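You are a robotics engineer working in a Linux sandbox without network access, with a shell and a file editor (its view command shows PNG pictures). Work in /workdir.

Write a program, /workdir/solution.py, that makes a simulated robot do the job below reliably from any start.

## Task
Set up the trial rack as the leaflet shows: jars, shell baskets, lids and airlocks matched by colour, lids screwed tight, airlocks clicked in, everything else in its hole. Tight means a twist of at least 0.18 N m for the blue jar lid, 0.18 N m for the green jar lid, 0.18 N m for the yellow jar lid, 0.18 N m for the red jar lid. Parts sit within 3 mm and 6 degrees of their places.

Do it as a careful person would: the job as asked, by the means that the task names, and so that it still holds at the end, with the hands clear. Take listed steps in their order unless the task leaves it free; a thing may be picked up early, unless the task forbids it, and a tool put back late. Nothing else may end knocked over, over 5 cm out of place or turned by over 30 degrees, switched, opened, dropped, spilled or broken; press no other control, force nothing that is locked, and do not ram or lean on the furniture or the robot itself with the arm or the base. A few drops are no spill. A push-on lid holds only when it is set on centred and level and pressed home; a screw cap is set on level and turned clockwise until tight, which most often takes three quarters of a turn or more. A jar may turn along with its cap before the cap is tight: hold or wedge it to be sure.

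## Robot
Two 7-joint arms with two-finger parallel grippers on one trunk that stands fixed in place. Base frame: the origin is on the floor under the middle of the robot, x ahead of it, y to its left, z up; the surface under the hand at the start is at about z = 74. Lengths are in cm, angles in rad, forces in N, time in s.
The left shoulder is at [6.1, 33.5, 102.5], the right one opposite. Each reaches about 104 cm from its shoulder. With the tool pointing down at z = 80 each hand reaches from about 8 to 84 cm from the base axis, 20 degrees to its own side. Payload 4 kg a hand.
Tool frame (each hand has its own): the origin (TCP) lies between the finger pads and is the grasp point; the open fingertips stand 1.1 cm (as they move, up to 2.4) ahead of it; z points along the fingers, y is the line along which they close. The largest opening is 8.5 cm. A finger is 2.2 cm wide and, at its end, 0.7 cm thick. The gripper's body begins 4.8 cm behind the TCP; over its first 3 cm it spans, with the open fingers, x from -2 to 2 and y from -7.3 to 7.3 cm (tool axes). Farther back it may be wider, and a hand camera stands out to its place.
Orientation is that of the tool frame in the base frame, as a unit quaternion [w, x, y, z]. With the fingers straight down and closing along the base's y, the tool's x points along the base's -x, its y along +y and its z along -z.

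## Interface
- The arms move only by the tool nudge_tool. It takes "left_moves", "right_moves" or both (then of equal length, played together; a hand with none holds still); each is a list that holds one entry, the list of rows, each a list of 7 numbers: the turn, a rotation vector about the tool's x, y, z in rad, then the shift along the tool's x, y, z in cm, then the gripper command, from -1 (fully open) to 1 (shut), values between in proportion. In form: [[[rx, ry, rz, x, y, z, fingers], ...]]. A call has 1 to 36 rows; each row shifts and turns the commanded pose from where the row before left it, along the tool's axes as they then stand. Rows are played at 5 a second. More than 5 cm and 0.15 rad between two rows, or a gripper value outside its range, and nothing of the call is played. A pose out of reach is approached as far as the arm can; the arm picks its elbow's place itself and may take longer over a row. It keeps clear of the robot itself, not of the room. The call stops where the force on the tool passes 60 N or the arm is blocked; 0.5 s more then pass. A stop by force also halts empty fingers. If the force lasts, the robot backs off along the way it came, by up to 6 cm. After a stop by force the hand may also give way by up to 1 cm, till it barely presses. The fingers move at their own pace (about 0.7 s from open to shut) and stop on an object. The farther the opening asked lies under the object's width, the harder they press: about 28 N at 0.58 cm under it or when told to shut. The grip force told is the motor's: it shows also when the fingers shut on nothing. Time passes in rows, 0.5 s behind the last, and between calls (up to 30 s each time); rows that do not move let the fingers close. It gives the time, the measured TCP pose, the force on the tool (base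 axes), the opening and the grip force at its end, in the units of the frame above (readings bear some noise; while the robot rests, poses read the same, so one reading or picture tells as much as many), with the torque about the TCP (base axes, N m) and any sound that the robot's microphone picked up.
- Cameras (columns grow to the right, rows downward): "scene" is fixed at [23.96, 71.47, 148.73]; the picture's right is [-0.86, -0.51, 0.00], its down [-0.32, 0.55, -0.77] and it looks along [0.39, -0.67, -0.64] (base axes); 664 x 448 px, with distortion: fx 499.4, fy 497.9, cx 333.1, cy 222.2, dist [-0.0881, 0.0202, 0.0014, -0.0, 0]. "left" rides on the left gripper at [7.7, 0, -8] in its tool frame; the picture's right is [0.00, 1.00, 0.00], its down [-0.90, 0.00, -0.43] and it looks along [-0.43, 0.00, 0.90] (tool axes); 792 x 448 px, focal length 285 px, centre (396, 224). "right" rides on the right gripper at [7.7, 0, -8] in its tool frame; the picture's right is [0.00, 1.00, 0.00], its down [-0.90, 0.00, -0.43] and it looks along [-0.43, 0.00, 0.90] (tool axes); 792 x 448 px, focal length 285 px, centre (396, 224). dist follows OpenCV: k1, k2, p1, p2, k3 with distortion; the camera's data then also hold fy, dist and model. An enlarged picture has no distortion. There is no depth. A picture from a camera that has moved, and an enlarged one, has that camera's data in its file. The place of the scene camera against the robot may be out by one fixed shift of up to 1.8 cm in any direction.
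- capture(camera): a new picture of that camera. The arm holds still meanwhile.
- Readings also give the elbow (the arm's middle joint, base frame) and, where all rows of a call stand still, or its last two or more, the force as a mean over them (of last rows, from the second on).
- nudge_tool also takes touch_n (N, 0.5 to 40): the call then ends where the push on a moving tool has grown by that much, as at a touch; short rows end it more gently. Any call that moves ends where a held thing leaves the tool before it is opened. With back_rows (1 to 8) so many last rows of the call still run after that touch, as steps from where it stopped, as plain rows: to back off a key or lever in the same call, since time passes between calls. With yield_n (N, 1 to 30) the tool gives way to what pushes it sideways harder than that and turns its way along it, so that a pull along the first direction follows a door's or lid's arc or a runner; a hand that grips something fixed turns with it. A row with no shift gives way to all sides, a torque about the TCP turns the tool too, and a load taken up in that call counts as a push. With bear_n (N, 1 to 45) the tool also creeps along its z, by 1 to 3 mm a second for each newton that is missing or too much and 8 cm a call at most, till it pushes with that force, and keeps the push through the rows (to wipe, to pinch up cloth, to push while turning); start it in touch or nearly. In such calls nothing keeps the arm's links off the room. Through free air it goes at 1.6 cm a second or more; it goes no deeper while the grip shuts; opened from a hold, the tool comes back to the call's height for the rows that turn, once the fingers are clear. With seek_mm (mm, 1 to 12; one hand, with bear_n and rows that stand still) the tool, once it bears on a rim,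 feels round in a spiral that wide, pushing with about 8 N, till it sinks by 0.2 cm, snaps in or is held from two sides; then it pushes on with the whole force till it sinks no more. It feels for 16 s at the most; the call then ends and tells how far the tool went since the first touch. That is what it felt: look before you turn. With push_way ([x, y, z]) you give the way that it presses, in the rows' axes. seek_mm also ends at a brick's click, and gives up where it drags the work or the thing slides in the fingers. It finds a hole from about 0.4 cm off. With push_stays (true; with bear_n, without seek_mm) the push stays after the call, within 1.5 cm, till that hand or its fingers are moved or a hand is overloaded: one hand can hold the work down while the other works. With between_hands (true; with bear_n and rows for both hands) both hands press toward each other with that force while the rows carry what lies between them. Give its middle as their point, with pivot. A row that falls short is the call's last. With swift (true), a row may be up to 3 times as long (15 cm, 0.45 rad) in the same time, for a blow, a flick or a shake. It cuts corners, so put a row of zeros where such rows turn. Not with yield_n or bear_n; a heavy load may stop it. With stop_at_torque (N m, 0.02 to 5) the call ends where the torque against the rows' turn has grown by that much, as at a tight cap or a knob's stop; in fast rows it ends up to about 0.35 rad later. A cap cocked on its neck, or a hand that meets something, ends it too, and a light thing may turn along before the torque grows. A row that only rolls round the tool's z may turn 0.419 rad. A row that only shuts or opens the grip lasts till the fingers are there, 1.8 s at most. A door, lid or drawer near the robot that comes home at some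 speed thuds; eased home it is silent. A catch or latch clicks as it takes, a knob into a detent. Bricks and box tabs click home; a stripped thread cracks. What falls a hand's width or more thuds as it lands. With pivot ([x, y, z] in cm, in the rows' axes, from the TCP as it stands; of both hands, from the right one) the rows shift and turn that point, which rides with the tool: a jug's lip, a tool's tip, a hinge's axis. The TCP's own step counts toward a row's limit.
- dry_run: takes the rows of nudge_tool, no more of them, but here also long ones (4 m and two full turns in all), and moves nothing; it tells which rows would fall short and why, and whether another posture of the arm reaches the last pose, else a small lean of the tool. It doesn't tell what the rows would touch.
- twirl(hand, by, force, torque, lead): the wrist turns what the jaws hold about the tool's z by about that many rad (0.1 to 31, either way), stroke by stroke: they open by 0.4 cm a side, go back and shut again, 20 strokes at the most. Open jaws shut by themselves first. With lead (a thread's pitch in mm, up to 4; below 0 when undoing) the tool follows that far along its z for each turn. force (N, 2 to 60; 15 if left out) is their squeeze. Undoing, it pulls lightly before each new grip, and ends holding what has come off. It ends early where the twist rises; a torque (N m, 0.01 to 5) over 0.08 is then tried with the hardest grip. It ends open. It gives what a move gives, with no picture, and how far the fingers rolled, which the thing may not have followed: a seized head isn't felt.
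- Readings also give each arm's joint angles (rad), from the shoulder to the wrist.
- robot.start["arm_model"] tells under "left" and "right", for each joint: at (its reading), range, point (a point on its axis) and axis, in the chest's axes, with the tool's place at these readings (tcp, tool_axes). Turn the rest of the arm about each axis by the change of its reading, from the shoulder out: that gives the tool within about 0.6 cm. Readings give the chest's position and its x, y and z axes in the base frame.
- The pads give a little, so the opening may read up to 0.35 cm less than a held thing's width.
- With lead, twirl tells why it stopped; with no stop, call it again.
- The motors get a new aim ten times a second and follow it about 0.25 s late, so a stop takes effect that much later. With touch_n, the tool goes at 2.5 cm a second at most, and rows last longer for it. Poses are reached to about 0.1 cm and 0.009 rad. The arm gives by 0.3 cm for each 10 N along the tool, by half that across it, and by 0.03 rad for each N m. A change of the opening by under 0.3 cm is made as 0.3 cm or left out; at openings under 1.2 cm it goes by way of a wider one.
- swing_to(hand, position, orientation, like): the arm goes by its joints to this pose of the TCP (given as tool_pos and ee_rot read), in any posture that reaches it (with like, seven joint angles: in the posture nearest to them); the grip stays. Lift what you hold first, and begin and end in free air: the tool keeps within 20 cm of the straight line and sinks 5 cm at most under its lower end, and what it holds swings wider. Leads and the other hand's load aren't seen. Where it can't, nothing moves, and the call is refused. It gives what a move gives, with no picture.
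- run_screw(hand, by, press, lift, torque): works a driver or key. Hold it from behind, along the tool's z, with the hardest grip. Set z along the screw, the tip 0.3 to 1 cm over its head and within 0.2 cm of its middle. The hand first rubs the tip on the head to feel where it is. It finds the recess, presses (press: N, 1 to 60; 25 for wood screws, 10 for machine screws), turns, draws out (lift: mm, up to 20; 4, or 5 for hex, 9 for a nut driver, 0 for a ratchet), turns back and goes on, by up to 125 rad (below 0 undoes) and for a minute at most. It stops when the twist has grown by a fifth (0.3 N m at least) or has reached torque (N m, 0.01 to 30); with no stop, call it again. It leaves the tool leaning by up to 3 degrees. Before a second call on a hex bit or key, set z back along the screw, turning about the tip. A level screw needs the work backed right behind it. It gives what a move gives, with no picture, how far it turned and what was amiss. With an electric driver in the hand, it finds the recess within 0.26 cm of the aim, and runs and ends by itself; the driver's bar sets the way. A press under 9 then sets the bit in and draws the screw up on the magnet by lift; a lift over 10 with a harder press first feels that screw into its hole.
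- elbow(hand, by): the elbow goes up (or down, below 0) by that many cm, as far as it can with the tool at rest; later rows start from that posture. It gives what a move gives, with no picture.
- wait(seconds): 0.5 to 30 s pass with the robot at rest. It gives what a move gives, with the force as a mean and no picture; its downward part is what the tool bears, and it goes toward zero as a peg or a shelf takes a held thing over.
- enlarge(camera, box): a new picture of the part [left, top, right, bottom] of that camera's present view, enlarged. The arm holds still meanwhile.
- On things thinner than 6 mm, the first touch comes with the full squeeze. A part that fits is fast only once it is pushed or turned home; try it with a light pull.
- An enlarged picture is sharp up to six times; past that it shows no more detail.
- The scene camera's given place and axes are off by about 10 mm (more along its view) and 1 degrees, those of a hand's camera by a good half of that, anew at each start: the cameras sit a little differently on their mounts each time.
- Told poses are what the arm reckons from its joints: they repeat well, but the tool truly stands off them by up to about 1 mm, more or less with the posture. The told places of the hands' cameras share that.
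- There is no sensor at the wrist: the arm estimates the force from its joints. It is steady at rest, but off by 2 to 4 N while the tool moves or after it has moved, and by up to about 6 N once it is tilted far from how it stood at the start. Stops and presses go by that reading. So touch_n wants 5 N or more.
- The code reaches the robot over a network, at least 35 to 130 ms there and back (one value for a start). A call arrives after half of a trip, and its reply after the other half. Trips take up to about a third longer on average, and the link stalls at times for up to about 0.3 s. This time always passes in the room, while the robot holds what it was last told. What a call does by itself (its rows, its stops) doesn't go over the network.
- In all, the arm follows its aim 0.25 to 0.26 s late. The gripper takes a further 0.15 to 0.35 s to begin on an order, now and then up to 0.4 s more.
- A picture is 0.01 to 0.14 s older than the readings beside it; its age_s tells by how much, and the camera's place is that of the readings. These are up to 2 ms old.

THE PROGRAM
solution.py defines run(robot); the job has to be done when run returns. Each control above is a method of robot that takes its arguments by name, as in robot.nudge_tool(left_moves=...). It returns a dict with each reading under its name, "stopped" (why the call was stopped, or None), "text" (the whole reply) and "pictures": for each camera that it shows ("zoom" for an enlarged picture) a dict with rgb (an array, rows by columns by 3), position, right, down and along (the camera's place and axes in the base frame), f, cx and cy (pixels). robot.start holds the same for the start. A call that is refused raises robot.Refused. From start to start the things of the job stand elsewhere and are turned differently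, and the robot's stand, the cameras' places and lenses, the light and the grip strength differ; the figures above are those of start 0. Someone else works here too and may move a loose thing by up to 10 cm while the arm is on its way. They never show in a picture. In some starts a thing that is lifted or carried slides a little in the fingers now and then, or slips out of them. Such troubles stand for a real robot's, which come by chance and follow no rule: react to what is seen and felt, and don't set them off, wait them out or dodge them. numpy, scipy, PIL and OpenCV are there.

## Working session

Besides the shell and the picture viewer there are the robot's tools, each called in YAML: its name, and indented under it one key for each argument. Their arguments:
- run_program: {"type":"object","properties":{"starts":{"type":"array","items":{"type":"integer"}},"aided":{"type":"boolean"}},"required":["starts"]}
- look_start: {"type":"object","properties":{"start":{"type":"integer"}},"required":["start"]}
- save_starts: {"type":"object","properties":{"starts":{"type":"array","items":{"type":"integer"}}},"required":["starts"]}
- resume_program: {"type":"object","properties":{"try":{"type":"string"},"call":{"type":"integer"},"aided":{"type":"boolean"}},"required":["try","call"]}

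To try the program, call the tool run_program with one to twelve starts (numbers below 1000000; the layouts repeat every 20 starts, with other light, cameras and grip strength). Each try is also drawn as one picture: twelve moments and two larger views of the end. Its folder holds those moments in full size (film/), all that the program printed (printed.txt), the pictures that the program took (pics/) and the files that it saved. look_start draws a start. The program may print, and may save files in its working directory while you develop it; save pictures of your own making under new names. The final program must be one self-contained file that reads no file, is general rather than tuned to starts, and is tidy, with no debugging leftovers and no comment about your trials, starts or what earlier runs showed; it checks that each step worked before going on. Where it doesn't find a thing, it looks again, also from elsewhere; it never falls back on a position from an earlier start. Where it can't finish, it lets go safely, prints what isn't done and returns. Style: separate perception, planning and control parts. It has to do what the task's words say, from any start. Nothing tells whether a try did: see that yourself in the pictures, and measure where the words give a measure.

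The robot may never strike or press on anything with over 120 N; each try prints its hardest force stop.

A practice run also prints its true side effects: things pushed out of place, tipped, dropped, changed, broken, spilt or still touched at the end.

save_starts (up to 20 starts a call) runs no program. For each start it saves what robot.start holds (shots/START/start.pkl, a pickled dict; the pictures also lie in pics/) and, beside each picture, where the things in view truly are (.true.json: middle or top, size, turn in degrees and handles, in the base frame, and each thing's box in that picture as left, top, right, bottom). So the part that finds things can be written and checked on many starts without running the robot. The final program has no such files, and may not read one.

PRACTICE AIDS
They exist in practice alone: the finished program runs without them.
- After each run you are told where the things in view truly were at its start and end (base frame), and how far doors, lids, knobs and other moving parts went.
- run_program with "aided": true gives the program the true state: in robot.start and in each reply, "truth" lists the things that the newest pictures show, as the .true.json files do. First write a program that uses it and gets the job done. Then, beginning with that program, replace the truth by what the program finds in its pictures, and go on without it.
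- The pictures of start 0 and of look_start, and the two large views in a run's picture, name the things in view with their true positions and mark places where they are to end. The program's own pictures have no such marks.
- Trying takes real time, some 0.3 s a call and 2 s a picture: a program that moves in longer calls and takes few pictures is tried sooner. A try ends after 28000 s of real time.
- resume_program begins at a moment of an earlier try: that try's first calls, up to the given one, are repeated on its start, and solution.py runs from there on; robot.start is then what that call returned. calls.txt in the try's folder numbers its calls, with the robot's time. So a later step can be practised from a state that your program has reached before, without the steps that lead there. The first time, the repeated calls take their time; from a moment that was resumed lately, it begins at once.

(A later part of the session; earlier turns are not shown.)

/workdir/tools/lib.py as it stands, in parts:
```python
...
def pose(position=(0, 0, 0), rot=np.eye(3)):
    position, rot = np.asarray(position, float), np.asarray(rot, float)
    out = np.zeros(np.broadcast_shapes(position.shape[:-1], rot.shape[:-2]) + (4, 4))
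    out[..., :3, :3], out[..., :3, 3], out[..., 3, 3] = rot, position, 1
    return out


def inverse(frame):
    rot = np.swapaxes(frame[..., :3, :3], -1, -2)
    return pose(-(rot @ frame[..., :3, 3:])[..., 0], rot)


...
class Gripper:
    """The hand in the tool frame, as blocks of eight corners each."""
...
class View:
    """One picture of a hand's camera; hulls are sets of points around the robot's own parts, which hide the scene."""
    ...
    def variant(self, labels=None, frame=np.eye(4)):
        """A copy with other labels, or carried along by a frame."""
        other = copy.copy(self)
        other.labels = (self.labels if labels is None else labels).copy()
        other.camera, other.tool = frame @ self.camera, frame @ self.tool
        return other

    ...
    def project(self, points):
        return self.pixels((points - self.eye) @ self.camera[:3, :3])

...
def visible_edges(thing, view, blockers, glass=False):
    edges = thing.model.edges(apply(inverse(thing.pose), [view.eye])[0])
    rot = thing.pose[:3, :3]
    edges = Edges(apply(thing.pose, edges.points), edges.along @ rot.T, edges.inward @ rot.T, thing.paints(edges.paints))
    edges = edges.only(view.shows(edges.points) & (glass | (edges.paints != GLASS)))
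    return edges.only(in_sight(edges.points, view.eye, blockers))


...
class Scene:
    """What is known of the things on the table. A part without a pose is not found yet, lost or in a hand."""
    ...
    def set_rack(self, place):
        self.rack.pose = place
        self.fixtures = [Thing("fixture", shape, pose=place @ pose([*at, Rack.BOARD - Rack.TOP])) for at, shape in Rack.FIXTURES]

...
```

```bash
cd /workdir; cat > tools/cases.py <<'EOF'
"""offline access to cases.pkl of a run"""
import sys,glob,json,pickle,os
sys.path.insert(0,'/workdir/tools')
from lib import *
import lib
np.set_printoptions(precision=2,suppress=True,linewidth=200)
_TN={'funnel':'small pink funnel','bottle':'small vinegar bottle','marker':'batch marker','cup':'dosing cup'}
def tname(p): return _TN.get(p.name) or f"{p.colour} "+{'jar':'trial jar','basket':'shell basket','lid':'jar lid','airlock':'airlock'}[p.kind.name]
class Run:
    def __init__(s,d):
        s.d=d if d.startswith('/') else '/workdir/runs/'+d
        s.cases=pickle.load(open(s.d+'/cases.pkl','rb'))
        fs=sorted(glob.glob(s.d+'/pics/*.png'),key=lambda f:(int(os.path.basename(f).split('_')[0]),f))
        s.files=[f for f in fs if not os.path.basename(f).startswith('000_')]
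    def view(s,t):
        index,hand,balance,camera,tool,hulls=t
        f=s.files[index]; j=json.load(open(f[:-4]+'.json'))
        pic=dict(j,rgb=cv2.imread(f)[...,::-1])
        axes=np.array([pic["right"],pic["down"],pic["along"]]).T
        told=pose(pic["position"],Rotation.from_matrix(axes).as_matrix())
        mount=inverse(tool@Gripper.CAMERA)@camera
        v=View(hand,pic,balance,mount,hulls.astype(float))
        v.camera,v.tool,v.file=camera,tool,f
        return v
    def load(s,c):
        sc=Scene(np.random.default_rng(0)); st=c['state']; sc.set_rack(st['rack']); sc.leaflet.pose=st['leaflet']
        for p in sc.parts:
            p.pose=st['parts'][p.name]
            if p.name in st['handled']: sc.handled.add(p)
        part=next((p for p in sc.parts if p.name==c.get('part')),None)
        return sc,part,[s.view(t) for t in c['views']]
    def at(s,n,kind=None): return next(c for c in s.cases if c['n']==n and kind in(None,c['kind']))
PAL=np.array([[150,110,70],[0,60,255],[0,200,0],[255,255,0],[255,0,0],[255,100,220],[255,130,0],[130,70,0],[170,170,170],[255,255,255],[0,0,0],[255,150,150],[60,0,70]],np.uint8)
def crop(view,things,point,half=70,scale=4,labels=True,blockers=()):
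    c=view.project(point).round().astype(int)
    H,W=view.rgb.shape[:2]
    x0,y0=np.clip(c[0]-half,0,max(W-2*half,0)),np.clip(c[1]-half,0,max(H-2*half,0))
    out=[]
    for k,im in enumerate([view.rgb,view.rgb]+[PAL[view.labels]]*labels):
        im=cv2.resize(im[y0:y0+2*half,x0:x0+2*half],None,fx=scale,fy=scale,interpolation=cv2.INTER_CUBIC if k<2 else cv2.INTER_NEAREST)
        if k:
          for th,col in zip(things,[(0,255,255),(255,0,255),(0,255,0)]*9):
            e=visible_edges(th,view.variant(view.all_labels),blockers,glass=True)
            for p in view.project(e.points): cv2.circle(im,tuple((((p-[x0,y0])+0.5)*scale).round().astype(int).tolist()),1,col,-1)
        out.append(im)
    return np.hstack(out)
def save(name,rows):
    w=max(r.shape[1] for r in rows)
    cv2.imwrite(name,np.vstack([np.pad(r,((0,0),(0,w-r.shape[1]),(0,0))) for r in rows])[...,::-1])
EOF
cat > /tmp/a.py <<'EOF'
from cases import *
rows=[]
for d,n in (('013_start1',73),('013_start3',None),('013_start7',None)):
    R=Run(d)
    c=R.at(n,'refit') if n else next(c for c in R.cases if c['kind']=='refit' and c['part']==('blue jar' if d.endswith('3') else 'red jar'))
    print(d,c['n'])
    sc,part,V=R.load(c); print(V[0].file,V[0].camera[:3,3],V[0].told[:3,3])
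    rows.append(crop(V[0],[part],part.middle,half=60,scale=4))
save('/tmp/a.png',rows)
EOF
cd tools; python3 /tmp/a.py 2>&1 || PYTHONPATH=/workdir/tools python3 /tmp/a.py; cd ..; for s in 3 7 12 13 16; do echo == $s; grep -n "MISHAP\|LOST\|NO WATCH" runs/013_start$s/dev.txt | cut -c1-200; done
```

```text
Traceback (most recent call last):
  File "/tmp/a.py", line 1, in <module>
    from cases import *
ModuleNotFoundError: No module named 'cases'
== 3
5:[40 108s] MISHAP the blue jar is not where it was
9:[73 170s] MISHAP the blue jar is not where it was
13:[106 234s] MISHAP the blue jar is not where it was
17:[139 297s] MISHAP the blue jar is not where it was
21:[172 360s] MISHAP the blue jar is not where it was
25:[205 424s] MISHAP the blue jar is not where it was
29:[238 487s] MISHAP the blue jar is not where it was
173:[490 1163s] MISHAP the yellow airlock did not stay where it was put
189:[567 1331s] MISHAP the yellow airlock is not to be seen
192:[626 1439s] MISHAP the yellow airlock is not to be seen
== 7
16:[60 160s] MISHAP the red jar is not where it was
22:[98 243s] MISHAP the left hand did not get through (it fell short)
152:[354 888s] MISHAP the left hand did not get through (it fell short)
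289:[580 1467s] MISHAP the left hand did not get through (it fell short)
350:[696 1706s] MISHAP the cup did not stay where it was put
== 12
229:[392 1108s] MISHAP the right hand did not get through (it fell short)
299:[508 1366s] MISHAP the marker did not go in
314:[588 1531s] MISHAP the marker is not to be seen
317:[647 1642s] MISHAP the marker is not to be seen
== 13
13:[51 129s] MISHAP the right hand did not get through (it fell short)
32:[139 310s] MISHAP the left hand did not get through (stopped in row 5 (left hand): the held thing left the tool; the commanded pose is now the measured one)
57:[235 510s] MISHAP the blue jar is not to be seen
60:[294 621s] MISHAP the blue jar is not to be seen
184:[543 1318s] MISHAP the left hand did not get through (it fell short)
207:[634 1532s]   NO WATCHER
== 16
47:[105 262s] MISHAP the blue jar did not stay where it was put
71:[167 418s] MISHAP the blue jar did not stay where it was put
74:[228 542s] MISHAP the blue jar is not to be seen
77:[287 660s] MISHAP the blue jar is not to be seenTraceback (most recent call last):
  File "/tmp/a.py", line 1, in <module>
    from cases import *
  File "/workdir/tools/cases.py", line 4, in <module>
    from lib import *
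  File "/workdir/tools/lib.py", line 13, in <module>
    import cv2
ModuleNotFoundError: No module named 'cv2'
```

View /tmp/a.png

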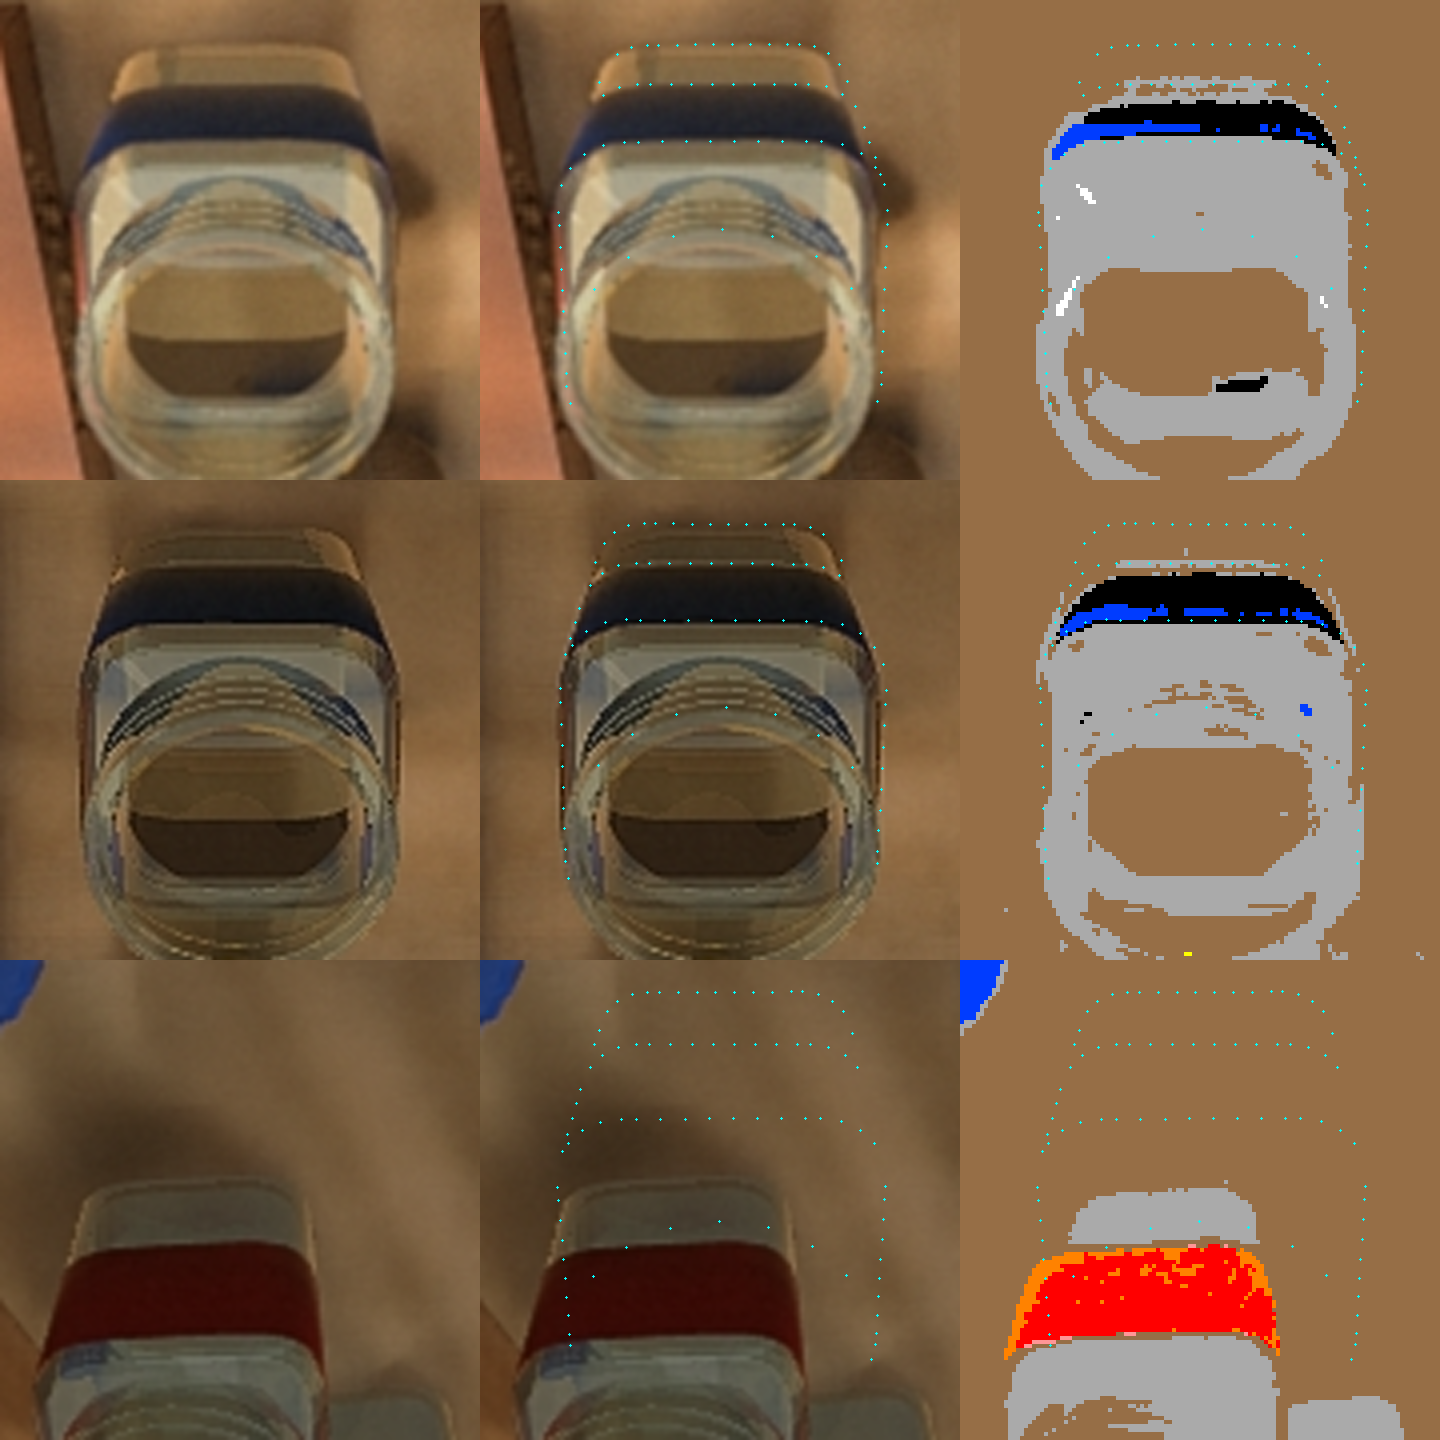

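```bash
cd /workdir; sed -n 140,200p runs/013_start3/dev.txt | cut -c1-250; echo; sed -n 14,30p runs/013_start7/dev.txt | cut -c1-250
```

```text
[446 1034s]   refit 1 sup 0.93 n116 share 0.97 [-0.13 -0.09 -0.    0.07 -0.04  0.1 ] red lid [ 62.   -12.74  84.94] tilt0.1 yaw-45 over -0.14
[449 1084s]   call twirl right {'hand': 'right', 'by': 12, 'force': 15, 'torque': 0.27, 'lead': 3.0} [62.0, -12.75, 85.6] F [-0.8, -1.0, 1.7] T [0.21, 0.14, -0.01] o 6.73 ['fingers rolled: 9.128', 'strokes: 5', 'stopped: the twist at the wrist rose t
[452 1086s]   anchor right [ 0.03 -0.09  0.05 -0.03  0.02  0.03]
[452 1086s]   refit 1 sup 0.94 n112 share 0.98 [ 0.04  0.01 -0.05 -0.58 -1.39  0.01] red lid [ 62.04 -12.74  84.42] tilt1.6 yaw-45 over -0.66
[452 1086s] SCREWED red lid True True
[455 1095s] MOVE 0.1s ('green airlock [70.03 39.37 77.13] tilt0.0 yaw45 truth[70.1 39.3 77.1] tilt0 yaw85.0', 'left', 'cost 0.0 tilt 0', 5.4, 4.6, 'seat')
[457 1099s]   refit 1 sup 0.93 n52 share 0.88 [-0.01 -0.03 -0.    0.03  0.01 -0.  ] green airlock [70.03 39.34 77.13] tilt0.0 yaw45 truth[70.1 39.3 77.1] tilt0 yaw85.0 over inf
[460 1106s]   took 2.96
[464 1114s]   anchor left [ 0.07  0.04  0.07 -0.03  0.01  0.04]
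[464 1114s]   anchor right [ 0.06 -0.02 -0.08  0.05 -0.06  0.02]
[464 1114s]   held 2 sup 0.79 in tool [-0.    0.02  0.02 -0.19  0.16  0.  ] green airlock [61.93  4.36 91.43] tilt0.3 yaw45 truth[61.9  4.3 91.4] tilt0 yaw85.0
[466 1119s]   call nudge_tool left {'touch_n': 6.0} [62.03, 4.21, 91.76] F [0.1, -1.6, 1.7] T [0.16, -0.04, 0.0] o 2.96 ['touch']
[466 1119s]   touch gap 0.14
[467 1121s]   call nudge_tool left {'bear_n': 25} [62.13, 4.15, 91.55] F [-2.6, 1.0, 23.9] T [-0.11, 0.34, -0.06] o 2.96 ['heard: snap']
[467 1121s]   bear 25 {} gap -0.07
[471 1124s]   anchor left [ 0.06  0.04  0.06 -0.05  0.03  0.08]
[471 1124s]   anchor right [ 0.05 -0.05 -0.08  0.05 -0.05  0.02]
[471 1124s]   refit 2 sup 0.92 n69 share 0.88 [ 0.02  0.05 -0.01  0.59 -0.41  0.  ] green airlock [62.02  4.35 88.42] tilt0.7 yaw45 truth[62.   4.3 88.4] tilt0 yaw85.0 over -0.01
[473 1133s] MOVE 0.2s ('yellow airlock [54.96 22.8  77.91] tilt11.8 yaw60', 'left', 'cost 0.1 tilt 0', 5.4, 4.6, 'seat')
[475 1139s]   refit 1 sup 0.86 n45 share 1.00 [-0.07 -0.09  0.02 -0.32  1.08 -0.56] yellow airlock [54.89 22.71 77.93] tilt11.0 yaw60 over inf
[478 1145s]   took 3.12
[482 1153s]   anchor left [ 0.05  0.05  0.1   0.05  0.04 -0.02]
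[482 1153s]   anchor right [ 0.04 -0.05 -0.05 -0.03  0.01 -0.02]
[482 1153s]   held 2 sup 0.84 in tool [ 0.09  0.01  0.02 -0.03 -1.34 -0.  ] yellow airlock [62.07 -4.17 91.52] tilt1.4 yaw60
[484 1157s]   call nudge_tool left {'touch_n': 6.0} [61.9, -4.37, 92.68] F [-0.9, 0.3, 1.7] T [-0.1, -0.09, 0.16] o 2.96 ['touch']
[484 1157s]   touch gap 1.08
[485 1159s]   call nudge_tool left {'bear_n': 25} [61.82, -4.64, 92.48] F [-3.9, 1.0, 22.9] T [0.06, 0.48, 0.22] o 2.96 []
[485 1159s]   bear 25 {} gap 0.88
[486 1160s]   call nudge_tool left {'bear_n': 32} [61.68, -4.94, 91.32] F [-6.2, -0.8, 24.3] T [0.02, 0.5, 0.31] o 2.89 []
[486 1160s]   bear 32 {} gap -0.28
[490 1163s]   anchor left [ 0.06  0.04  0.08  0.08  0.04 -0.02]
[490 1163s]   anchor right [ 0.02 -0.05 -0.06 -0.02  0.   -0.02]
[490 1163s]   refit 2 sup 0.46 n65 share 0.29 [-0.03 -0.02  0.06 -0.12 -0.16  0.  ] yellow airlock None over inf
[490 1163s] MISHAP the yellow airlock did not stay where it was put
[519 1219s] update 3s 12 missing ['yellow airlock'] found []
[547 1276s] update 5s 24 missing ['yellow airlock'] found []
[547 1276s] MOVE 1.4s ('red airlock [ 58.36 -47.44  75.33] tilt88.6 yaw-75', 'right', 'cost 4.4 tilt 90', 5.2, 4.6, 'seat')
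[549 1288s]   refit 1 sup 0.92 n73 share 0.96 [-0.01  0.32 -0.01 -0.45 -0.01  0.08] red airlock [ 58.34 -47.12  75.32] tilt88.1 yaw-75 over inf
[552 1296s]   took 3.0
[556 1308s]   anchor right [0.05 0.02 0.04 0.01 0.01 0.02]
[556 1308s]   anchor left [ 0.06 -0.04 -0.05 -0.03 -0.02 -0.01]
[556 1308s]   held 2 sup 0.80 in tool [ 0.2   0.04 -0.22 -0.02  0.29 -1.45] red airlock [ 61.98 -12.8   91.71] tilt1.5 yaw75
[558 1313s]   call nudge_tool right {'touch_n': 6.0} [62.04, -14.2, 90.32] F [-0.7, -1.1, 1.1] T [0.07, -0.26, -0.05] o 3.0 ['heard: thud', 'touch']
[558 1313s]   touch gap 0.02
[559 1315s]   call nudge_tool right {'bear_n': 25} [62.1, -14.14, 90.1] F [-2.1, -2.6, 24.0] T [0.18, -0.32, -0.03] o 2.96 ['heard: snap']
[559 1315s]   bear 25 {} gap -0.20
[563 1318s]   anchor right [ 0.06  0.03 -0.06  0.06  0.02  0.01]
[563 1318s]   anchor left [ 0.06 -0.03 -0.04 -0.03 -0.01 -0.01]
[563 1318s]   refit 2 sup 0.88 n85 share 0.96 [-0.   -0.04 -0.12 -0.33  1.65 -0.01] red airlock [ 62.02 -12.76  88.31] tilt1.7 yaw75 over -0.12
[567 1331s] MISHAP the yellow airlock is not to be seen
[598 1382s] update 3s 12 missing ['yellow airlock'] found []
[626 1439s] update 4s 24 missing ['yellow airlock'] found []
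[626 1439s] MISHAP the yellow airlock is not to be seen
[657 1495s] update 3s 12 missing ['yellow airlock'] found []
[685 1552s] update 4s 24 missing ['yellow airlock'] found []
[685 1552s] MOVE 0.2s ('funnel [37.15  9.13 77.79] tilt0.0 yaw-67 truth[37.2  9.1 77.8] tilt0 yaw-9.0', 'left', 'cost 0.0 tilt 0', 5.25, 6.8, 'seat')
[687 1562s]   refit 1 sup 0.96 n122 share 0.96 [ 0.06  0.04 -0.01  0.02 -0.04  0.01] funnel [37.22  9.17 77.78] tilt0.0 yaw-67 truth[37.2  9.1 77.8] tilt0 yaw-9.0 over inf
[690 1568s]   took 5.17
[694 1574s]   anchor left [ 0.04  0.01 -0.03  0.   -0.   -0.02]
[694 1574s]   anchor right [ 0.02 -0.12 -0.01 -0.09  0.1   0.02]
[694 1574s]   held 2 sup 0.86 in tool [ 0.07  0.07 -0.07 -0.6   0.05  0.  ] funnel [54.49  4.7  82.83] tilt0.7 yaw-60 truth[54.5  4.6 82.9] tilt0 yaw-1.0

[58 152s] MOVE 0.8s ('red jar [ 71.71 -42.36  78.89] tilt0.0 yaw152 truth[ 71.7 -42.3  78.9] tilt0 yaw-28.0', 'right', 'cost 0.5 tilt 0', 5.2, 6.6, 'seat')
[60 160s]   refit 1 sup 0.17 n42 share 0.08 [-0.16 -0.16 -0.    0.   -0.   -0.54] red jar None truth[ 74.6 -39.1  78.9] tilt0 yaw-25.0 over inf
[60 160s] MISHAP the red jar is not where it was
[91 218s] update 3s 12 missing [] found ['red jar [ 74.56 -39.19  78.89] tilt0.0 yaw65 truth[ 74.6 -39.1  78.9] tilt0 yaw-25.0']
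[91 218s] MOVE 0.7s ('red jar [ 74.56 -39.19  78.89] tilt0.0 yaw65 truth[ 74.6 -39.1  78.9] tilt0 yaw-25.0', 'right', 'cost 0.7 tilt 0', 5.2, 6.6, 'seat')
[93 229s]   refit 1 sup 0.88 n37 share 0.88 [-0.05  0.07 -0.01  0.01 -0.   -0.24] red jar [ 74.52 -39.12  78.89] tilt0.0 yaw65 truth[ 74.6 -39.1  78.9] tilt0 yaw-25.0 over inf
[96 235s]   took 4.99
[98 243s]   call nudge_tool left {} [47.04, -14.27, 96.03] F [0.3, 0.1, -0.1] T [-0.05, -0.1, 0.07] o 1.36 ['left hand out of reach, approached as far as the arm can: row 21 (row 21: the arm would meet the other arm; short by 1.9 cm and 0.035 rad)']
[98 243s] MISHAP the left hand did not get through (it fell short)
[101 248s]   anchor right [ 0.01  0.05 -0.09  0.01 -0.01  0.01]
[101 248s]   held 1 sup 0.90 in tool [-0.24  0.01  0.47 -0.24  1.21 -0.08] red jar [ 71.86 -40.77  80.29] tilt1.2 yaw90 truth[ 71.9 -41.   80.9] tilt0 yaw0.0
[103 252s]   call nudge_tool right {'touch_n': 6.0} [71.94, -41.36, 81.4] F [0.1, 1.1, 2.3] T [-0.46, 0.25, 0.12] o 4.99 ['touch']
[103 252s]   touch gap -0.55
[106 254s]   anchor right [-0.    0.05 -0.06  0.01 -0.02  0.03]
[106 254s]   refit 1 sup 0.67 n32 share 0.79 [ 0.01  0.02 -0.21  3.27  1.09  0.62] red jar [ 71.98 -40.99  78.69] tilt3.5 yaw91 truth[ 72.  -41.2  78.9] tilt0 yaw0.0 over inf
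[137 316s] update 1s 12 missing [] found []
[137 316s] MOVE 0.5s ('red jar [ 71.98 -40.99  78.69] tilt3.5 yaw91 truth[ 72.  -41.2  78.9] tilt0 yaw0.0', 'right', 'cost 0.5 tilt 0', 5.2, 6.6, 'seat')
```

```bash
cd /workdir; sed -n '135,235p' runs/013_start7/dev.txt | grep -v anchor | cut -c1-270; echo ...; sed -n '280,360p' runs/013_start7/dev.txt | grep -v anchor | cut -c1-250
```

```text
[314 741s]   refit 2 sup 0.95 n180 share 1.00 [-0.01 -0.13 -0.13  0.03 -0.79 -0.02] green lid [72.01 -5.82 84.92] tilt0.8 yaw45 truth[72.  -5.8 85. ] tilt0 yaw-76.0 over -0.13
[318 757s]   refit 1 sup 0.95 n109 share 0.98 [-0.14 -0.06  0.    0.03 -0.    0.34] green lid [71.87 -5.88 84.92] tilt0.8 yaw45 truth[72.  -5.8 85. ] tilt0 yaw-76.0 over -0.13
[322 770s]   call nudge_tool right {'stop_at_torque': 0.27} [71.62, -5.68, 86.0] F [-1.4, 0.0, 0.6] T [-0.16, 0.05, 0.12] o 5.39 []
[326 787s]   call nudge_tool right {'stop_at_torque': 0.27} [71.64, -5.7, 85.87] F [-1.4, -0.1, 0.1] T [-0.32, 0.28, 0.09] o 5.39 []
[330 805s]   call nudge_tool right {'stop_at_torque': 0.27} [71.65, -5.69, 85.85] F [-0.1, -0.8, 1.0] T [0.03, 0.16, -0.01] o 5.39 []
[334 821s]   call nudge_tool right {'stop_at_torque': 0.27} [71.67, -5.68, 85.79] F [-1.3, -1.1, 1.2] T [-0.12, 0.15, 0.14] o 5.39 []
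[338 837s]   call nudge_tool right {'stop_at_torque': 0.27} [71.61, -5.68, 85.72] F [-1.5, 0.5, -0.3] T [-0.14, 0.19, 0.07] o 5.39 []
[342 856s]   call nudge_tool right {'stop_at_torque': 0.27} [71.6, -5.69, 85.62] F [-0.8, 1.7, 0.3] T [-0.19, 0.04, -0.05] o 5.39 ['stopped in row 34 (right hand): the torque grew by the amount asked; the commanded pose is now the measured one']
[346 859s]   refit 1 sup 0.94 n98 share 0.98 [ 0.12  0.12 -0.16 -1.13  0.1  -0.05] green lid [71.99 -5.76 84.33] tilt1.3 yaw45 truth[72.  -5.7 84.4] tilt0 yaw114.0 over -0.72
[346 859s] SCREWED green lid False True
[347 865s] MOVE 0.2s ('yellow lid [ 47.37 -44.37  76.78] tilt0.0 yaw-52', 'right', 'cost 0.1 tilt 0', 2.0, 7.0, 'seat')
[349 871s]   refit 1 sup 0.97 n118 share 0.96 [ 0.04  0.07 -0.   -0.04 -0.   -0.01] yellow lid [ 47.4  -44.3   76.78] tilt0.0 yaw-52 over inf
[352 879s]   took 5.39
[354 888s]   call nudge_tool left {} [45.93, -5.92, 104.14] F [-2.1, 2.0, -0.4] T [-0.36, -0.29, -0.14] o 1.43 ['left hand out of reach, approached as far as the arm can: row 19 (row 19: the arm would meet the other arm; short by 2.5 cm and 0.017 rad)']
[354 888s] MISHAP the left hand did not get through (it fell short)
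[357 893s]   held 1 sup 0.79 in tool [ 0.01  0.   -0.11 -0.    1.66  0.01] yellow lid [ 71.99 -37.02  78.79] tilt1.6 yaw-45
[359 896s]   call nudge_tool right {'touch_n': 6.0} [72.02, -37.08, 77.88] F [-0.4, 0.7, 3.6] T [-0.25, 0.05, 0.02] o 5.39 ['touch']
[359 896s]   touch gap 0.00
[362 899s]   refit 1 sup 0.90 n117 share 0.94 [ 0.03 -0.1  -0.12 -1.14 -0.1   0.01] yellow lid [ 72.   -37.11  76.68] tilt1.1 yaw-45 over inf
[395 962s] update 1s 12 missing [] found []
[395 962s] MOVE 0.2s ('yellow lid [ 72.   -37.11  76.68] tilt1.1 yaw-45', 'right', 'cost 0.1 tilt 0', 2.0, 7.0, 'seat')
[397 969s]   refit 1 sup 0.96 n115 share 0.90 [-0.09 -0.03 -0.    0.03 -0.02  0.41] yellow lid [ 71.92 -37.14  76.68] tilt1.1 yaw-45 over inf
[400 977s]   took 5.33
[404 984s]   held 2 sup 0.71 in tool [ 0.03  0.01 -0.06  0.39 -0.31  0.  ] yellow lid [ 72.03 -14.37  89.11] tilt0.4 yaw-45
[406 990s]   call nudge_tool right {'touch_n': 6.0} [71.93, -14.31, 86.0] F [-0.2, 0.8, 2.8] T [-0.27, 0.11, 0.03] o 5.33 ['touch']
[406 990s]   touch gap -0.12
[410 992s]   refit 2 sup 0.86 n199 share 0.97 [-0.01 -0.02 -0.13 -0.13 -0.31 -0.04] yellow lid [ 71.96 -14.35  84.92] tilt0.3 yaw-45 over -0.13
[414 1008s]   refit 1 sup 0.92 n115 share 0.99 [-0.06 -0.05  0.01  0.03 -0.01  0.2 ] yellow lid [ 71.9  -14.4   84.94] tilt0.3 yaw-45 over -0.12
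[417 1056s]   call twirl right {'hand': 'right', 'by': 12, 'force': 15, 'torque': 0.27, 'lead': 3.0} [72.01, -14.19, 85.51] F [-1.1, -0.3, -0.4] T [-0.02, -0.01, 0.0] o 6.67 ['fingers rolled: 9.023', 'strokes: 5', 'stopped: the twist at the wrist rose to the torque aske
[420 1059s]   refit 1 sup 0.96 n112 share 0.97 [ 0.11  0.19 -0.17 -0.45 -0.28 -0.01] yellow lid [ 72.01 -14.21  84.34] tilt0.8 yaw-45 over -0.71
[420 1059s] SCREWED yellow lid True True
[421 1064s] MOVE 4.3s ('red lid [58.01 12.81 76.79] tilt0.0 yaw46', 'left', 'cost 1.3 tilt 30', 2.0, 7.0, 'seat')
[423 1074s]   refit 1 sup 0.95 n76 share 0.98 [-0.   -0.   -0.01 -0.02 -0.03 -0.  ] red lid [58.   12.81 76.78] tilt0.0 yaw46 over inf
[426 1082s]   took 5.39
[430 1091s]   held 2 sup 0.81 in tool [-0.05  0.03  0.08  0.07 -0.22  0.06] red lid [ 71.95 -22.77  88.85] tilt0.1 yaw45
[432 1097s]   call nudge_tool left {'touch_n': 6.0} [71.67, -22.43, 86.03] F [-0.7, 0.8, 0.6] T [-0.25, -0.09, -0.06] o 5.36 ['touch']
[432 1097s]   touch gap -0.08
[436 1099s]   refit 2 sup 0.85 n166 share 0.98 [ 0.04  0.02 -0.17 -0.13 -0.27  0.01] red lid [ 72.1  -22.68  84.88] tilt0.3 yaw44 over -0.17
[442 1119s]   refit 1 sup 0.87 n118 share 0.99 [-0.05 -0.08  0.01  0.01  0.04 -0.01] red lid [ 72.05 -22.76  84.89] tilt0.3 yaw44 over -0.16
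[445 1168s]   call twirl right {'hand': 'right', 'by': 12, 'force': 15, 'torque': 0.27, 'lead': 3.0} [71.94, -22.67, 85.55] F [-0.6, 0.0, 0.8] T [-0.13, 0.11, -0.04] o 6.76 ['fingers rolled: 9.006', 'strokes: 5', 'stopped: the twist at the wrist rose to the torque asked
[448 1170s]   refit 1 sup 0.96 n110 share 0.97 [-0.07  0.06 -0.19 -0.88 -0.41 -0.01] red lid [ 71.98 -22.7   84.35] tilt1.2 yaw44 over -0.71
[448 1170s] SCREWED red lid True True
[449 1176s] MOVE 1.3s ('blue airlock [ 72.97 -49.05  78.04] tilt0.0 yaw-101 truth[ 73. -49.  78.] tilt0 yaw-90.0', 'right', 'cost 0.6 tilt 20', 5.4, 4.6, 'seat')
[451 1182s]   refit 1 sup 0.90 n38 share 0.77 [0.02 0.04 0.   0.   0.   0.  ] blue airlock [ 72.99 -49.01  78.04] tilt0.0 yaw-101 truth[ 73. -49.  78.] tilt0 yaw-90.0 over inf
[454 1188s]   took 2.94
[458 1197s]   held 2 sup 0.88 in tool [-0.06 -0.01  0.05  0.03  0.44  0.02] blue airlock [72.    2.63 91.57] tilt0.3 yaw-105 truth[72.   2.7 91.6] tilt1 yaw-98.0
[460 1201s]   call nudge_tool right {'touch_n': 6.0} [71.72, 2.7, 92.08] F [0.2, 0.3, 0.9] T [-0.16, 0.09, 0.0] o 2.94 ['touch']
[460 1201s]   touch gap 0.43
[461 1203s]   call nudge_tool right {'bear_n': 25} [71.91, 2.81, 91.89] F [-3.2, -2.0, 21.9] T [-0.22, 0.0, 0.04] o 2.91 ['heard: snap']
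[461 1203s]   bear 25 {} gap 0.24
[465 1206s]   refit 2 sup 0.90 n55 share 0.94 [ 0.09  0.02  0.3   0.29  0.04 -0.  ] blue airlock [72.11  2.73 88.7 ] tilt0.3 yaw-105 truth[72.1  2.8 88.7] tilt0 yaw-99.0 over 0.30
[469 1219s] PRESS blue airlock
[471 1225s]   refit 1 sup 0.92 n49 share 0.93 [0.04 0.03 0.01 0.   0.   0.01] blue airlock [72.15  2.76 88.71] tilt0.3 yaw-105 truth[72.1  2.8 88.7] tilt0 yaw-99.0 over 0.30
[474 1230s]   took 2.91
[475 1232s]   call nudge_tool left {'bear_n': 25} [72.21, 2.72, 91.8] F [-4.8, 2.7, 22.4] T [-0.16, -0.22, 0.01] o 2.91 []
[475 1232s]   bear 25 {} gap 0.18
[476 1234s]   call nudge_tool left {'bear_n': 32} [72.27, 2.71, 90.39] F [-4.0, 1.3, 26.1] T [0.04, -0.05, -0.14] o 2.88 []
[476 1234s]   bear 32 {} gap -1.23
[479 1237s]   refit 1 sup 0.86 n47 share 0.98 [ 0.07 -0.01  0.28 -0.58  0.28  0.  ] blue airlock [72.1   2.69 88.68] tilt0.7 yaw-105 truth[72.1  2.7 88.7] tilt0 yaw-100.0 over 0.28
[480 1242s] PRESS blue airlock
[482 1248s]   refit 1 sup 0.88 n48 share 0.91 [ 0.12 -0.01  0.01 -0.   -0.    0.01] blue airlock [72.22  2.68 88.69] tilt0.7 yaw-105 truth[72.1  2.7 88.7] tilt0 yaw-100.0 over 0.28
[485 1254s]   took 2.91
[486 1256s]   call nudge_tool left {'bear_n': 25} [72.22, 2.72, 91.94] F [-3.4, 2.8, 24.2] T [-0.03, -0.06, 0.1] o 2.91 []
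[486 1256s]   bear 25 {} gap 0.26
[487 1257s]   call nudge_tool left {'bear_n': 32} [72.34, 2.69, 90.98] F [-2.7, 2.3, 26.6] T [0.07, -0.01, -0.12] o 2.88 []
[487 1257s]   bear 32 {} gap -0.70
[490 1260s]   refit 1 sup 0.86 n47 share 0.98 [ 0.11 -0.04  0.26 -0.59 -0.07  0.01] blue airlock [72.13  2.67 88.66] tilt0.6 yaw-105 truth[72.1  2.7 88.7] tilt0 yaw-100.0 over 0.26
[491 1266s] PRESS blue airlock
[493 1272s]   refit 1 sup 0.91 n50 share 0.93 [0.09 0.01 0.01 0.   0.   0.  ] blue airlock [72.22  2.68 88.67] tilt0.6 yaw-105 truth[72.1  2.7 88.7] tilt0 yaw-100.0 over 0.27
[496 1277s]   took 2.91
[497 1279s]   call nudge_tool left {'bear_n': 25} [72.21, 2.7, 91.9] F [-4.7, 1.2, 23.0] T [0.12, -0.01, 0.08] o 2.91 []
[497 1279s]   bear 25 {} gap 0.24
[498 1281s]   call nudge_tool left {'bear_n': 32} [72.33, 2.73, 90.69] F [-3.2, 1.8, 27.3] T [0.27, -0.09, -0.08] o 2.88 []
[498 1281s]   bear 32 {} gap -0.97
[501 1284s]   refit 1 sup 0.90 n48 share 0.98 [ 0.06 -0.02  0.29 -0.17  0.6   0.  ] blue airlock [72.09  2.69 88.69] tilt0.6 yaw-105 truth[72.1  2.7 88.7] tilt0 yaw-100.0 over 0.29
[502 1289s] PRESS blue airlock
[504 1295s]   refit 1 sup 0.90 n48 share 0.93 [ 0.11 -0.01  0.01 -0.   -0.    0.02] blue airlock [72.2   2.68 88.69] tilt0.6 yaw-105 truth[72.1  2.7 88.7] tilt0 yaw-100.0 over 0.29
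[507 1301s]   took 2.91
[508 1302s]   call nudge_tool left {'bear_n': 25} [72.29, 2.66, 91.95] F [-4.2, 2.2, 23.3] T [-0.06, 0.09, -0.05] o 2.91 []
...
[565 1429s]   call nudge_tool left {'bear_n': 25} [71.97, -14.19, 91.34] F [-4.7, 4.7, 21.3] T [-0.32, -0.35, -0.27] o 2.94 ['heard: snap']
[565 1429s]   bear 25 {} gap -0.13
[569 1432s]   refit 2 sup 0.89 n50 share 0.98 [ 0.01 -0.05 -0.03  0.61  0.64 -0.  ] yellow airlock [ 72.01 -14.27  88.38] tilt0.9 yaw150 over -0.03
[573 1446s] MOVE 0.3s ('red airlock [ 63.41 -54.97  77.12] tilt0.0 yaw-78', 'right', 'cost 0.1 tilt 0', 5.4, 4.6, 'seat')
[575 1452s]   refit 1 sup 0.88 n48 share 0.95 [ 0.06  0.07 -0.01  0.01  0.    0.  ] red airlock [ 63.47 -54.9   77.11] tilt0.0 yaw-78 over inf
[578 1458s]   took 2.94
[580 1467s]   call nudge_tool left {} [46.02, -13.44, 105.2] F [-1.1, 0.2, -1.2] T [-0.03, -0.25, 0.04] o 1.4 ['left hand out of reach, approached as far as the arm can: row 21 (row 21: the arm would meet the other arm; short by 3.3 cm and 0.035 rad)
[580 1467s] MISHAP the left hand did not get through (it fell short)
[582 1471s]   call nudge_tool right {'touch_n': 6.0} [71.95, -22.7, 91.73] F [-0.3, -0.5, 4.1] T [-0.02, -0.02, 0.09] o 2.91 ['touch']
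[612 1530s] update 2s 12 missing [] found ['red airlock [ 72.   -22.77  88.5 ] tilt0.5 yaw-0']
[612 1530s] PRESS red airlock
[614 1538s]   refit 1 sup 0.93 n51 share 0.95 [ 0.01  0.02 -0.    0.01 -0.    0.1 ] red airlock [ 72.01 -22.75  88.5 ] tilt0.5 yaw0 over 0.10
[617 1544s]   took 2.94
[618 1546s]   call nudge_tool right {'bear_n': 25} [72.07, -22.69, 91.6] F [-3.8, -0.2, 23.9] T [0.0, 0.44, 0.13] o 2.94 ['heard: snap']
[618 1546s]   bear 25 {} gap -0.05
[621 1549s]   refit 1 sup 0.92 n46 share 0.93 [ 0.01 -0.04 -0.05 -0.37 -0.09  0.  ] red airlock [ 72.   -22.76  88.35] tilt0.4 yaw0 over -0.05
[622 1556s] MOVE 0.5s ('funnel [48.55 -1.36 77.77] tilt0.0 yaw-67 truth[48.6 -1.4 77.8] tilt0 yaw154.0', 'left', 'cost 0.3 tilt 10', 5.25, 6.8, 'seat')
[624 1562s]   refit 1 sup 0.95 n133 share 0.95 [ 0.19 -0.03 -0.02  0.04 -0.06 -0.  ] funnel [48.74 -1.39 77.75] tilt0.1 yaw-67 truth[48.6 -1.4 77.8] tilt0 yaw154.0 over inf
[627 1568s]   took 5.15
[631 1575s]   held 2 sup 0.92 in tool [ 0.07  0.11 -0.04 -1.48 -0.08  0.41] funnel [64.49 -5.47 82.73] tilt1.6 yaw-61 truth[64.5 -5.5 82.8] tilt2 yaw160.0
[633 1580s]   call nudge_tool left {'touch_n': 6.0} [64.53, -5.56, 82.22] F [0.3, 0.8, 1.2] T [-0.15, 0.11, -0.07] o 5.15 ['touch']
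[633 1580s]   touch gap -0.08
[637 1583s]   refit 2 sup 0.96 n200 share 0.97 [ 0.01 -0.06 -0.06 -0.16  0.1  -0.01] funnel [64.61 -5.57 78.75] tilt0.2 yaw-61 truth[64.7 -5.6 78.8] tilt0 yaw160.0 over -0.06
[639 1592s] MOVE 0.2s ('bottle [ 56.66 -49.63  79.71] tilt0.0 yaw7 truth[ 56.8 -49.6  79.6] tilt0 yaw16.0', 'right', 'cost 0.2 tilt 0', 5.2, 5.8, 'seat')
[641 1596s]   refit 1 sup 0.96 n184 share 0.56 [ 0.06  0.05  0.01  0.04 -0.06  0.  ] bottle [ 56.72 -49.59  79.72] tilt0.1 yaw7 truth[ 56.8 -49.6  79.6] tilt0 yaw16.0 over inf
[644 1603s]   took 4.19
[648 1612s]   held 2 sup 0.79 in tool [-0.03 -0.04  0.03  0.02  0.52 -0.  ] bottle [64.45  3.03 84.72] tilt0.3 yaw0 truth[64.5  3.  84.7] tilt0 yaw10.0
[650 1617s]   call nudge_tool right {'touch_n': 6.0} [64.75, 2.99, 81.99] F [-0.3, -0.1, 2.3] T [-0.19, 0.0, -0.04] o 4.19 ['touch']
[650 1617s]   touch gap 0.02
[654 1620s]   refit 2 sup 0.88 n306 share 0.56 [-0.05 -0.04  0.01  0.38  0.22  0.01] bottle [64.56  2.95 80.47] tilt0.4 yaw0 truth[64.6  2.9 80.4] tilt0 yaw10.0 over 0.02
[658 1633s] MOVE 0.4s ('marker [53.98 -6.   77.87] tilt0.0 yaw-0 truth[54.  -6.  77.9] tilt0 yaw-90.0', 'right', 'cost 0.7 tilt 10', 4.8, 6.1, 'seat')
[660 1638s]   refit 1 sup 0.91 n94 share 1.00 [ 0.13 -0.05 -0.03 -0.03  0.   -0.35] marker [54.11 -6.06 77.83] tilt0.0 yaw-0 truth[54.  -6.  77.9] tilt0 yaw-90.0 over inf
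[663 1645s]   took 4.5
[667 1652s]   held 2 sup 0.66 in tool [ 0.07 -0.04 -0.02 -0.2   1.38  0.01] marker [ 64.52 -22.59  83.02] tilt1.4 yaw-0 truth[ 64.4 -22.5  83.1] tilt1 yaw-90.0
[669 1656s]   call nudge_tool right {'touch_n': 6.0} [64.37, -22.44, 83.64] F [0.6, -0.3, 2.8] T [-0.13, 0.32, 0.03] o 4.5 ['touch']
[669 1656s]   touch gap 2.11
[672 1657s]   held 2 sup 0.62 in tool [ 0.03 -0.03 -0.03  0.02 -0.34 -0.3 ] marker [ 64.62 -22.57  83.  ] tilt0.5 yaw1 truth[ 64.5 -22.5  83. ] tilt1 yaw-90.0
[674 1661s]   call nudge_tool right {'touch_n': 6.0} [64.49, -22.4, 83.64] F [-1.2, -0.1, 3.3] T [-0.13, -0.15, 0.12] o 4.5 ['touch']
[674 1661s]   touch gap 2.14
[675 1665s]   call nudge_tool right {'bear_n': 9.0, 'seek_mm': 4} [64.48, -22.43, 81.44] F [0.1, -0.1, 1.3] T [0.02, 0.03, 0.02] o 4.5 ['the right tool went since the first touch: [0.04, -0.02, -2.2]', 'stopped in row 6 (right hand): it sank and bear
[675 1665s]   bear 9.0 {'seek_mm': 4} gap -0.06
[679 1667s]   refit 2 sup 0.97 n184 share 0.89 [ 0.07  0.06 -0.2   0.3   0.26  0.73] marker [ 64.66 -22.45  78.51] tilt0.4 yaw1 truth[ 64.7 -22.4  78.7] tilt0 yaw-90.0 over -0.20
[681 1676s] MOVE 2.0s ('cup [47.38  6.91 77.2 ] tilt0.0 yaw136 truth[47.4  6.9 77.2] tilt0 yaw176.0', 'left', 'cost 0.7 tilt 10', 3.8, 5.0, 'seat')
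[683 1683s]   refit 1 sup 0.95 n127 share 0.82 [ 0.09 -0.02  0.01 -0.03 -0.04 -0.  ] cup [47.46  6.88 77.21] tilt0.1 yaw136 truth[47.4  6.9 77.2] tilt0 yaw176.0 over inf
[686 1689s]   took 3.32
[690 1699s]   held 2 sup 0.80 in tool [-0.06  0.02 -0.   -0.16  0.17 -0.04] cup [ 64.52 -13.94  82.12] tilt0.4 yaw135 truth[ 64.6 -13.9  82.2] tilt0 yaw176.0
[692 1704s]   call nudge_tool left {'touch_n': 6.0} [64.56, -13.93, 80.82] F [-0.2, 0.3, 0.6] T [-0.12, -0.13, 0.25] o 3.32 ['touch']
[692 1704s]   touch gap -0.04
[696 1706s]   refit 2 sup 0.58 n180 share 0.88 [ 0.02  0.07 -0.06  0.27 -1.55  0.  ] cup None truth[ 64.6 -14.   78. ] tilt0 yaw176.0 over inf
[696 1706s] MISHAP the cup did not stay where it was put
[697 1709s]   call nudge_tool left {} [64.4, -13.79, 96.11] F [1.2, -0.1, -0.6] T [-0.08, 0.09, 0.0] o 4.31 ['left hand out of reach, approached as far as the arm can: row 7 (row 7: joint 4 at its end (1 is at the shoulder); short by 1.9 cm and 0.0 r
[699 1716s]   call nudge_tool left {} [64.22, -13.75, 96.95] F [0.1, 0.5, 0.0] T [-0.21, -0.16, 0.07] o 4.31 ['left hand out of reach, approached as far as the arm can: row 1 (row 1: joint 4 at its end (1 is at the shoulder); short by 1.1 cm and 0.0 
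[726 1766s] update 2s 12 missing [] found ['cup [ 64.58 -14.02  78.02] tilt0.3 yaw-0 truth[ 64.6 -14.   78. ] tilt0 yaw176.0']
[726 1766s] END cpu 100
```

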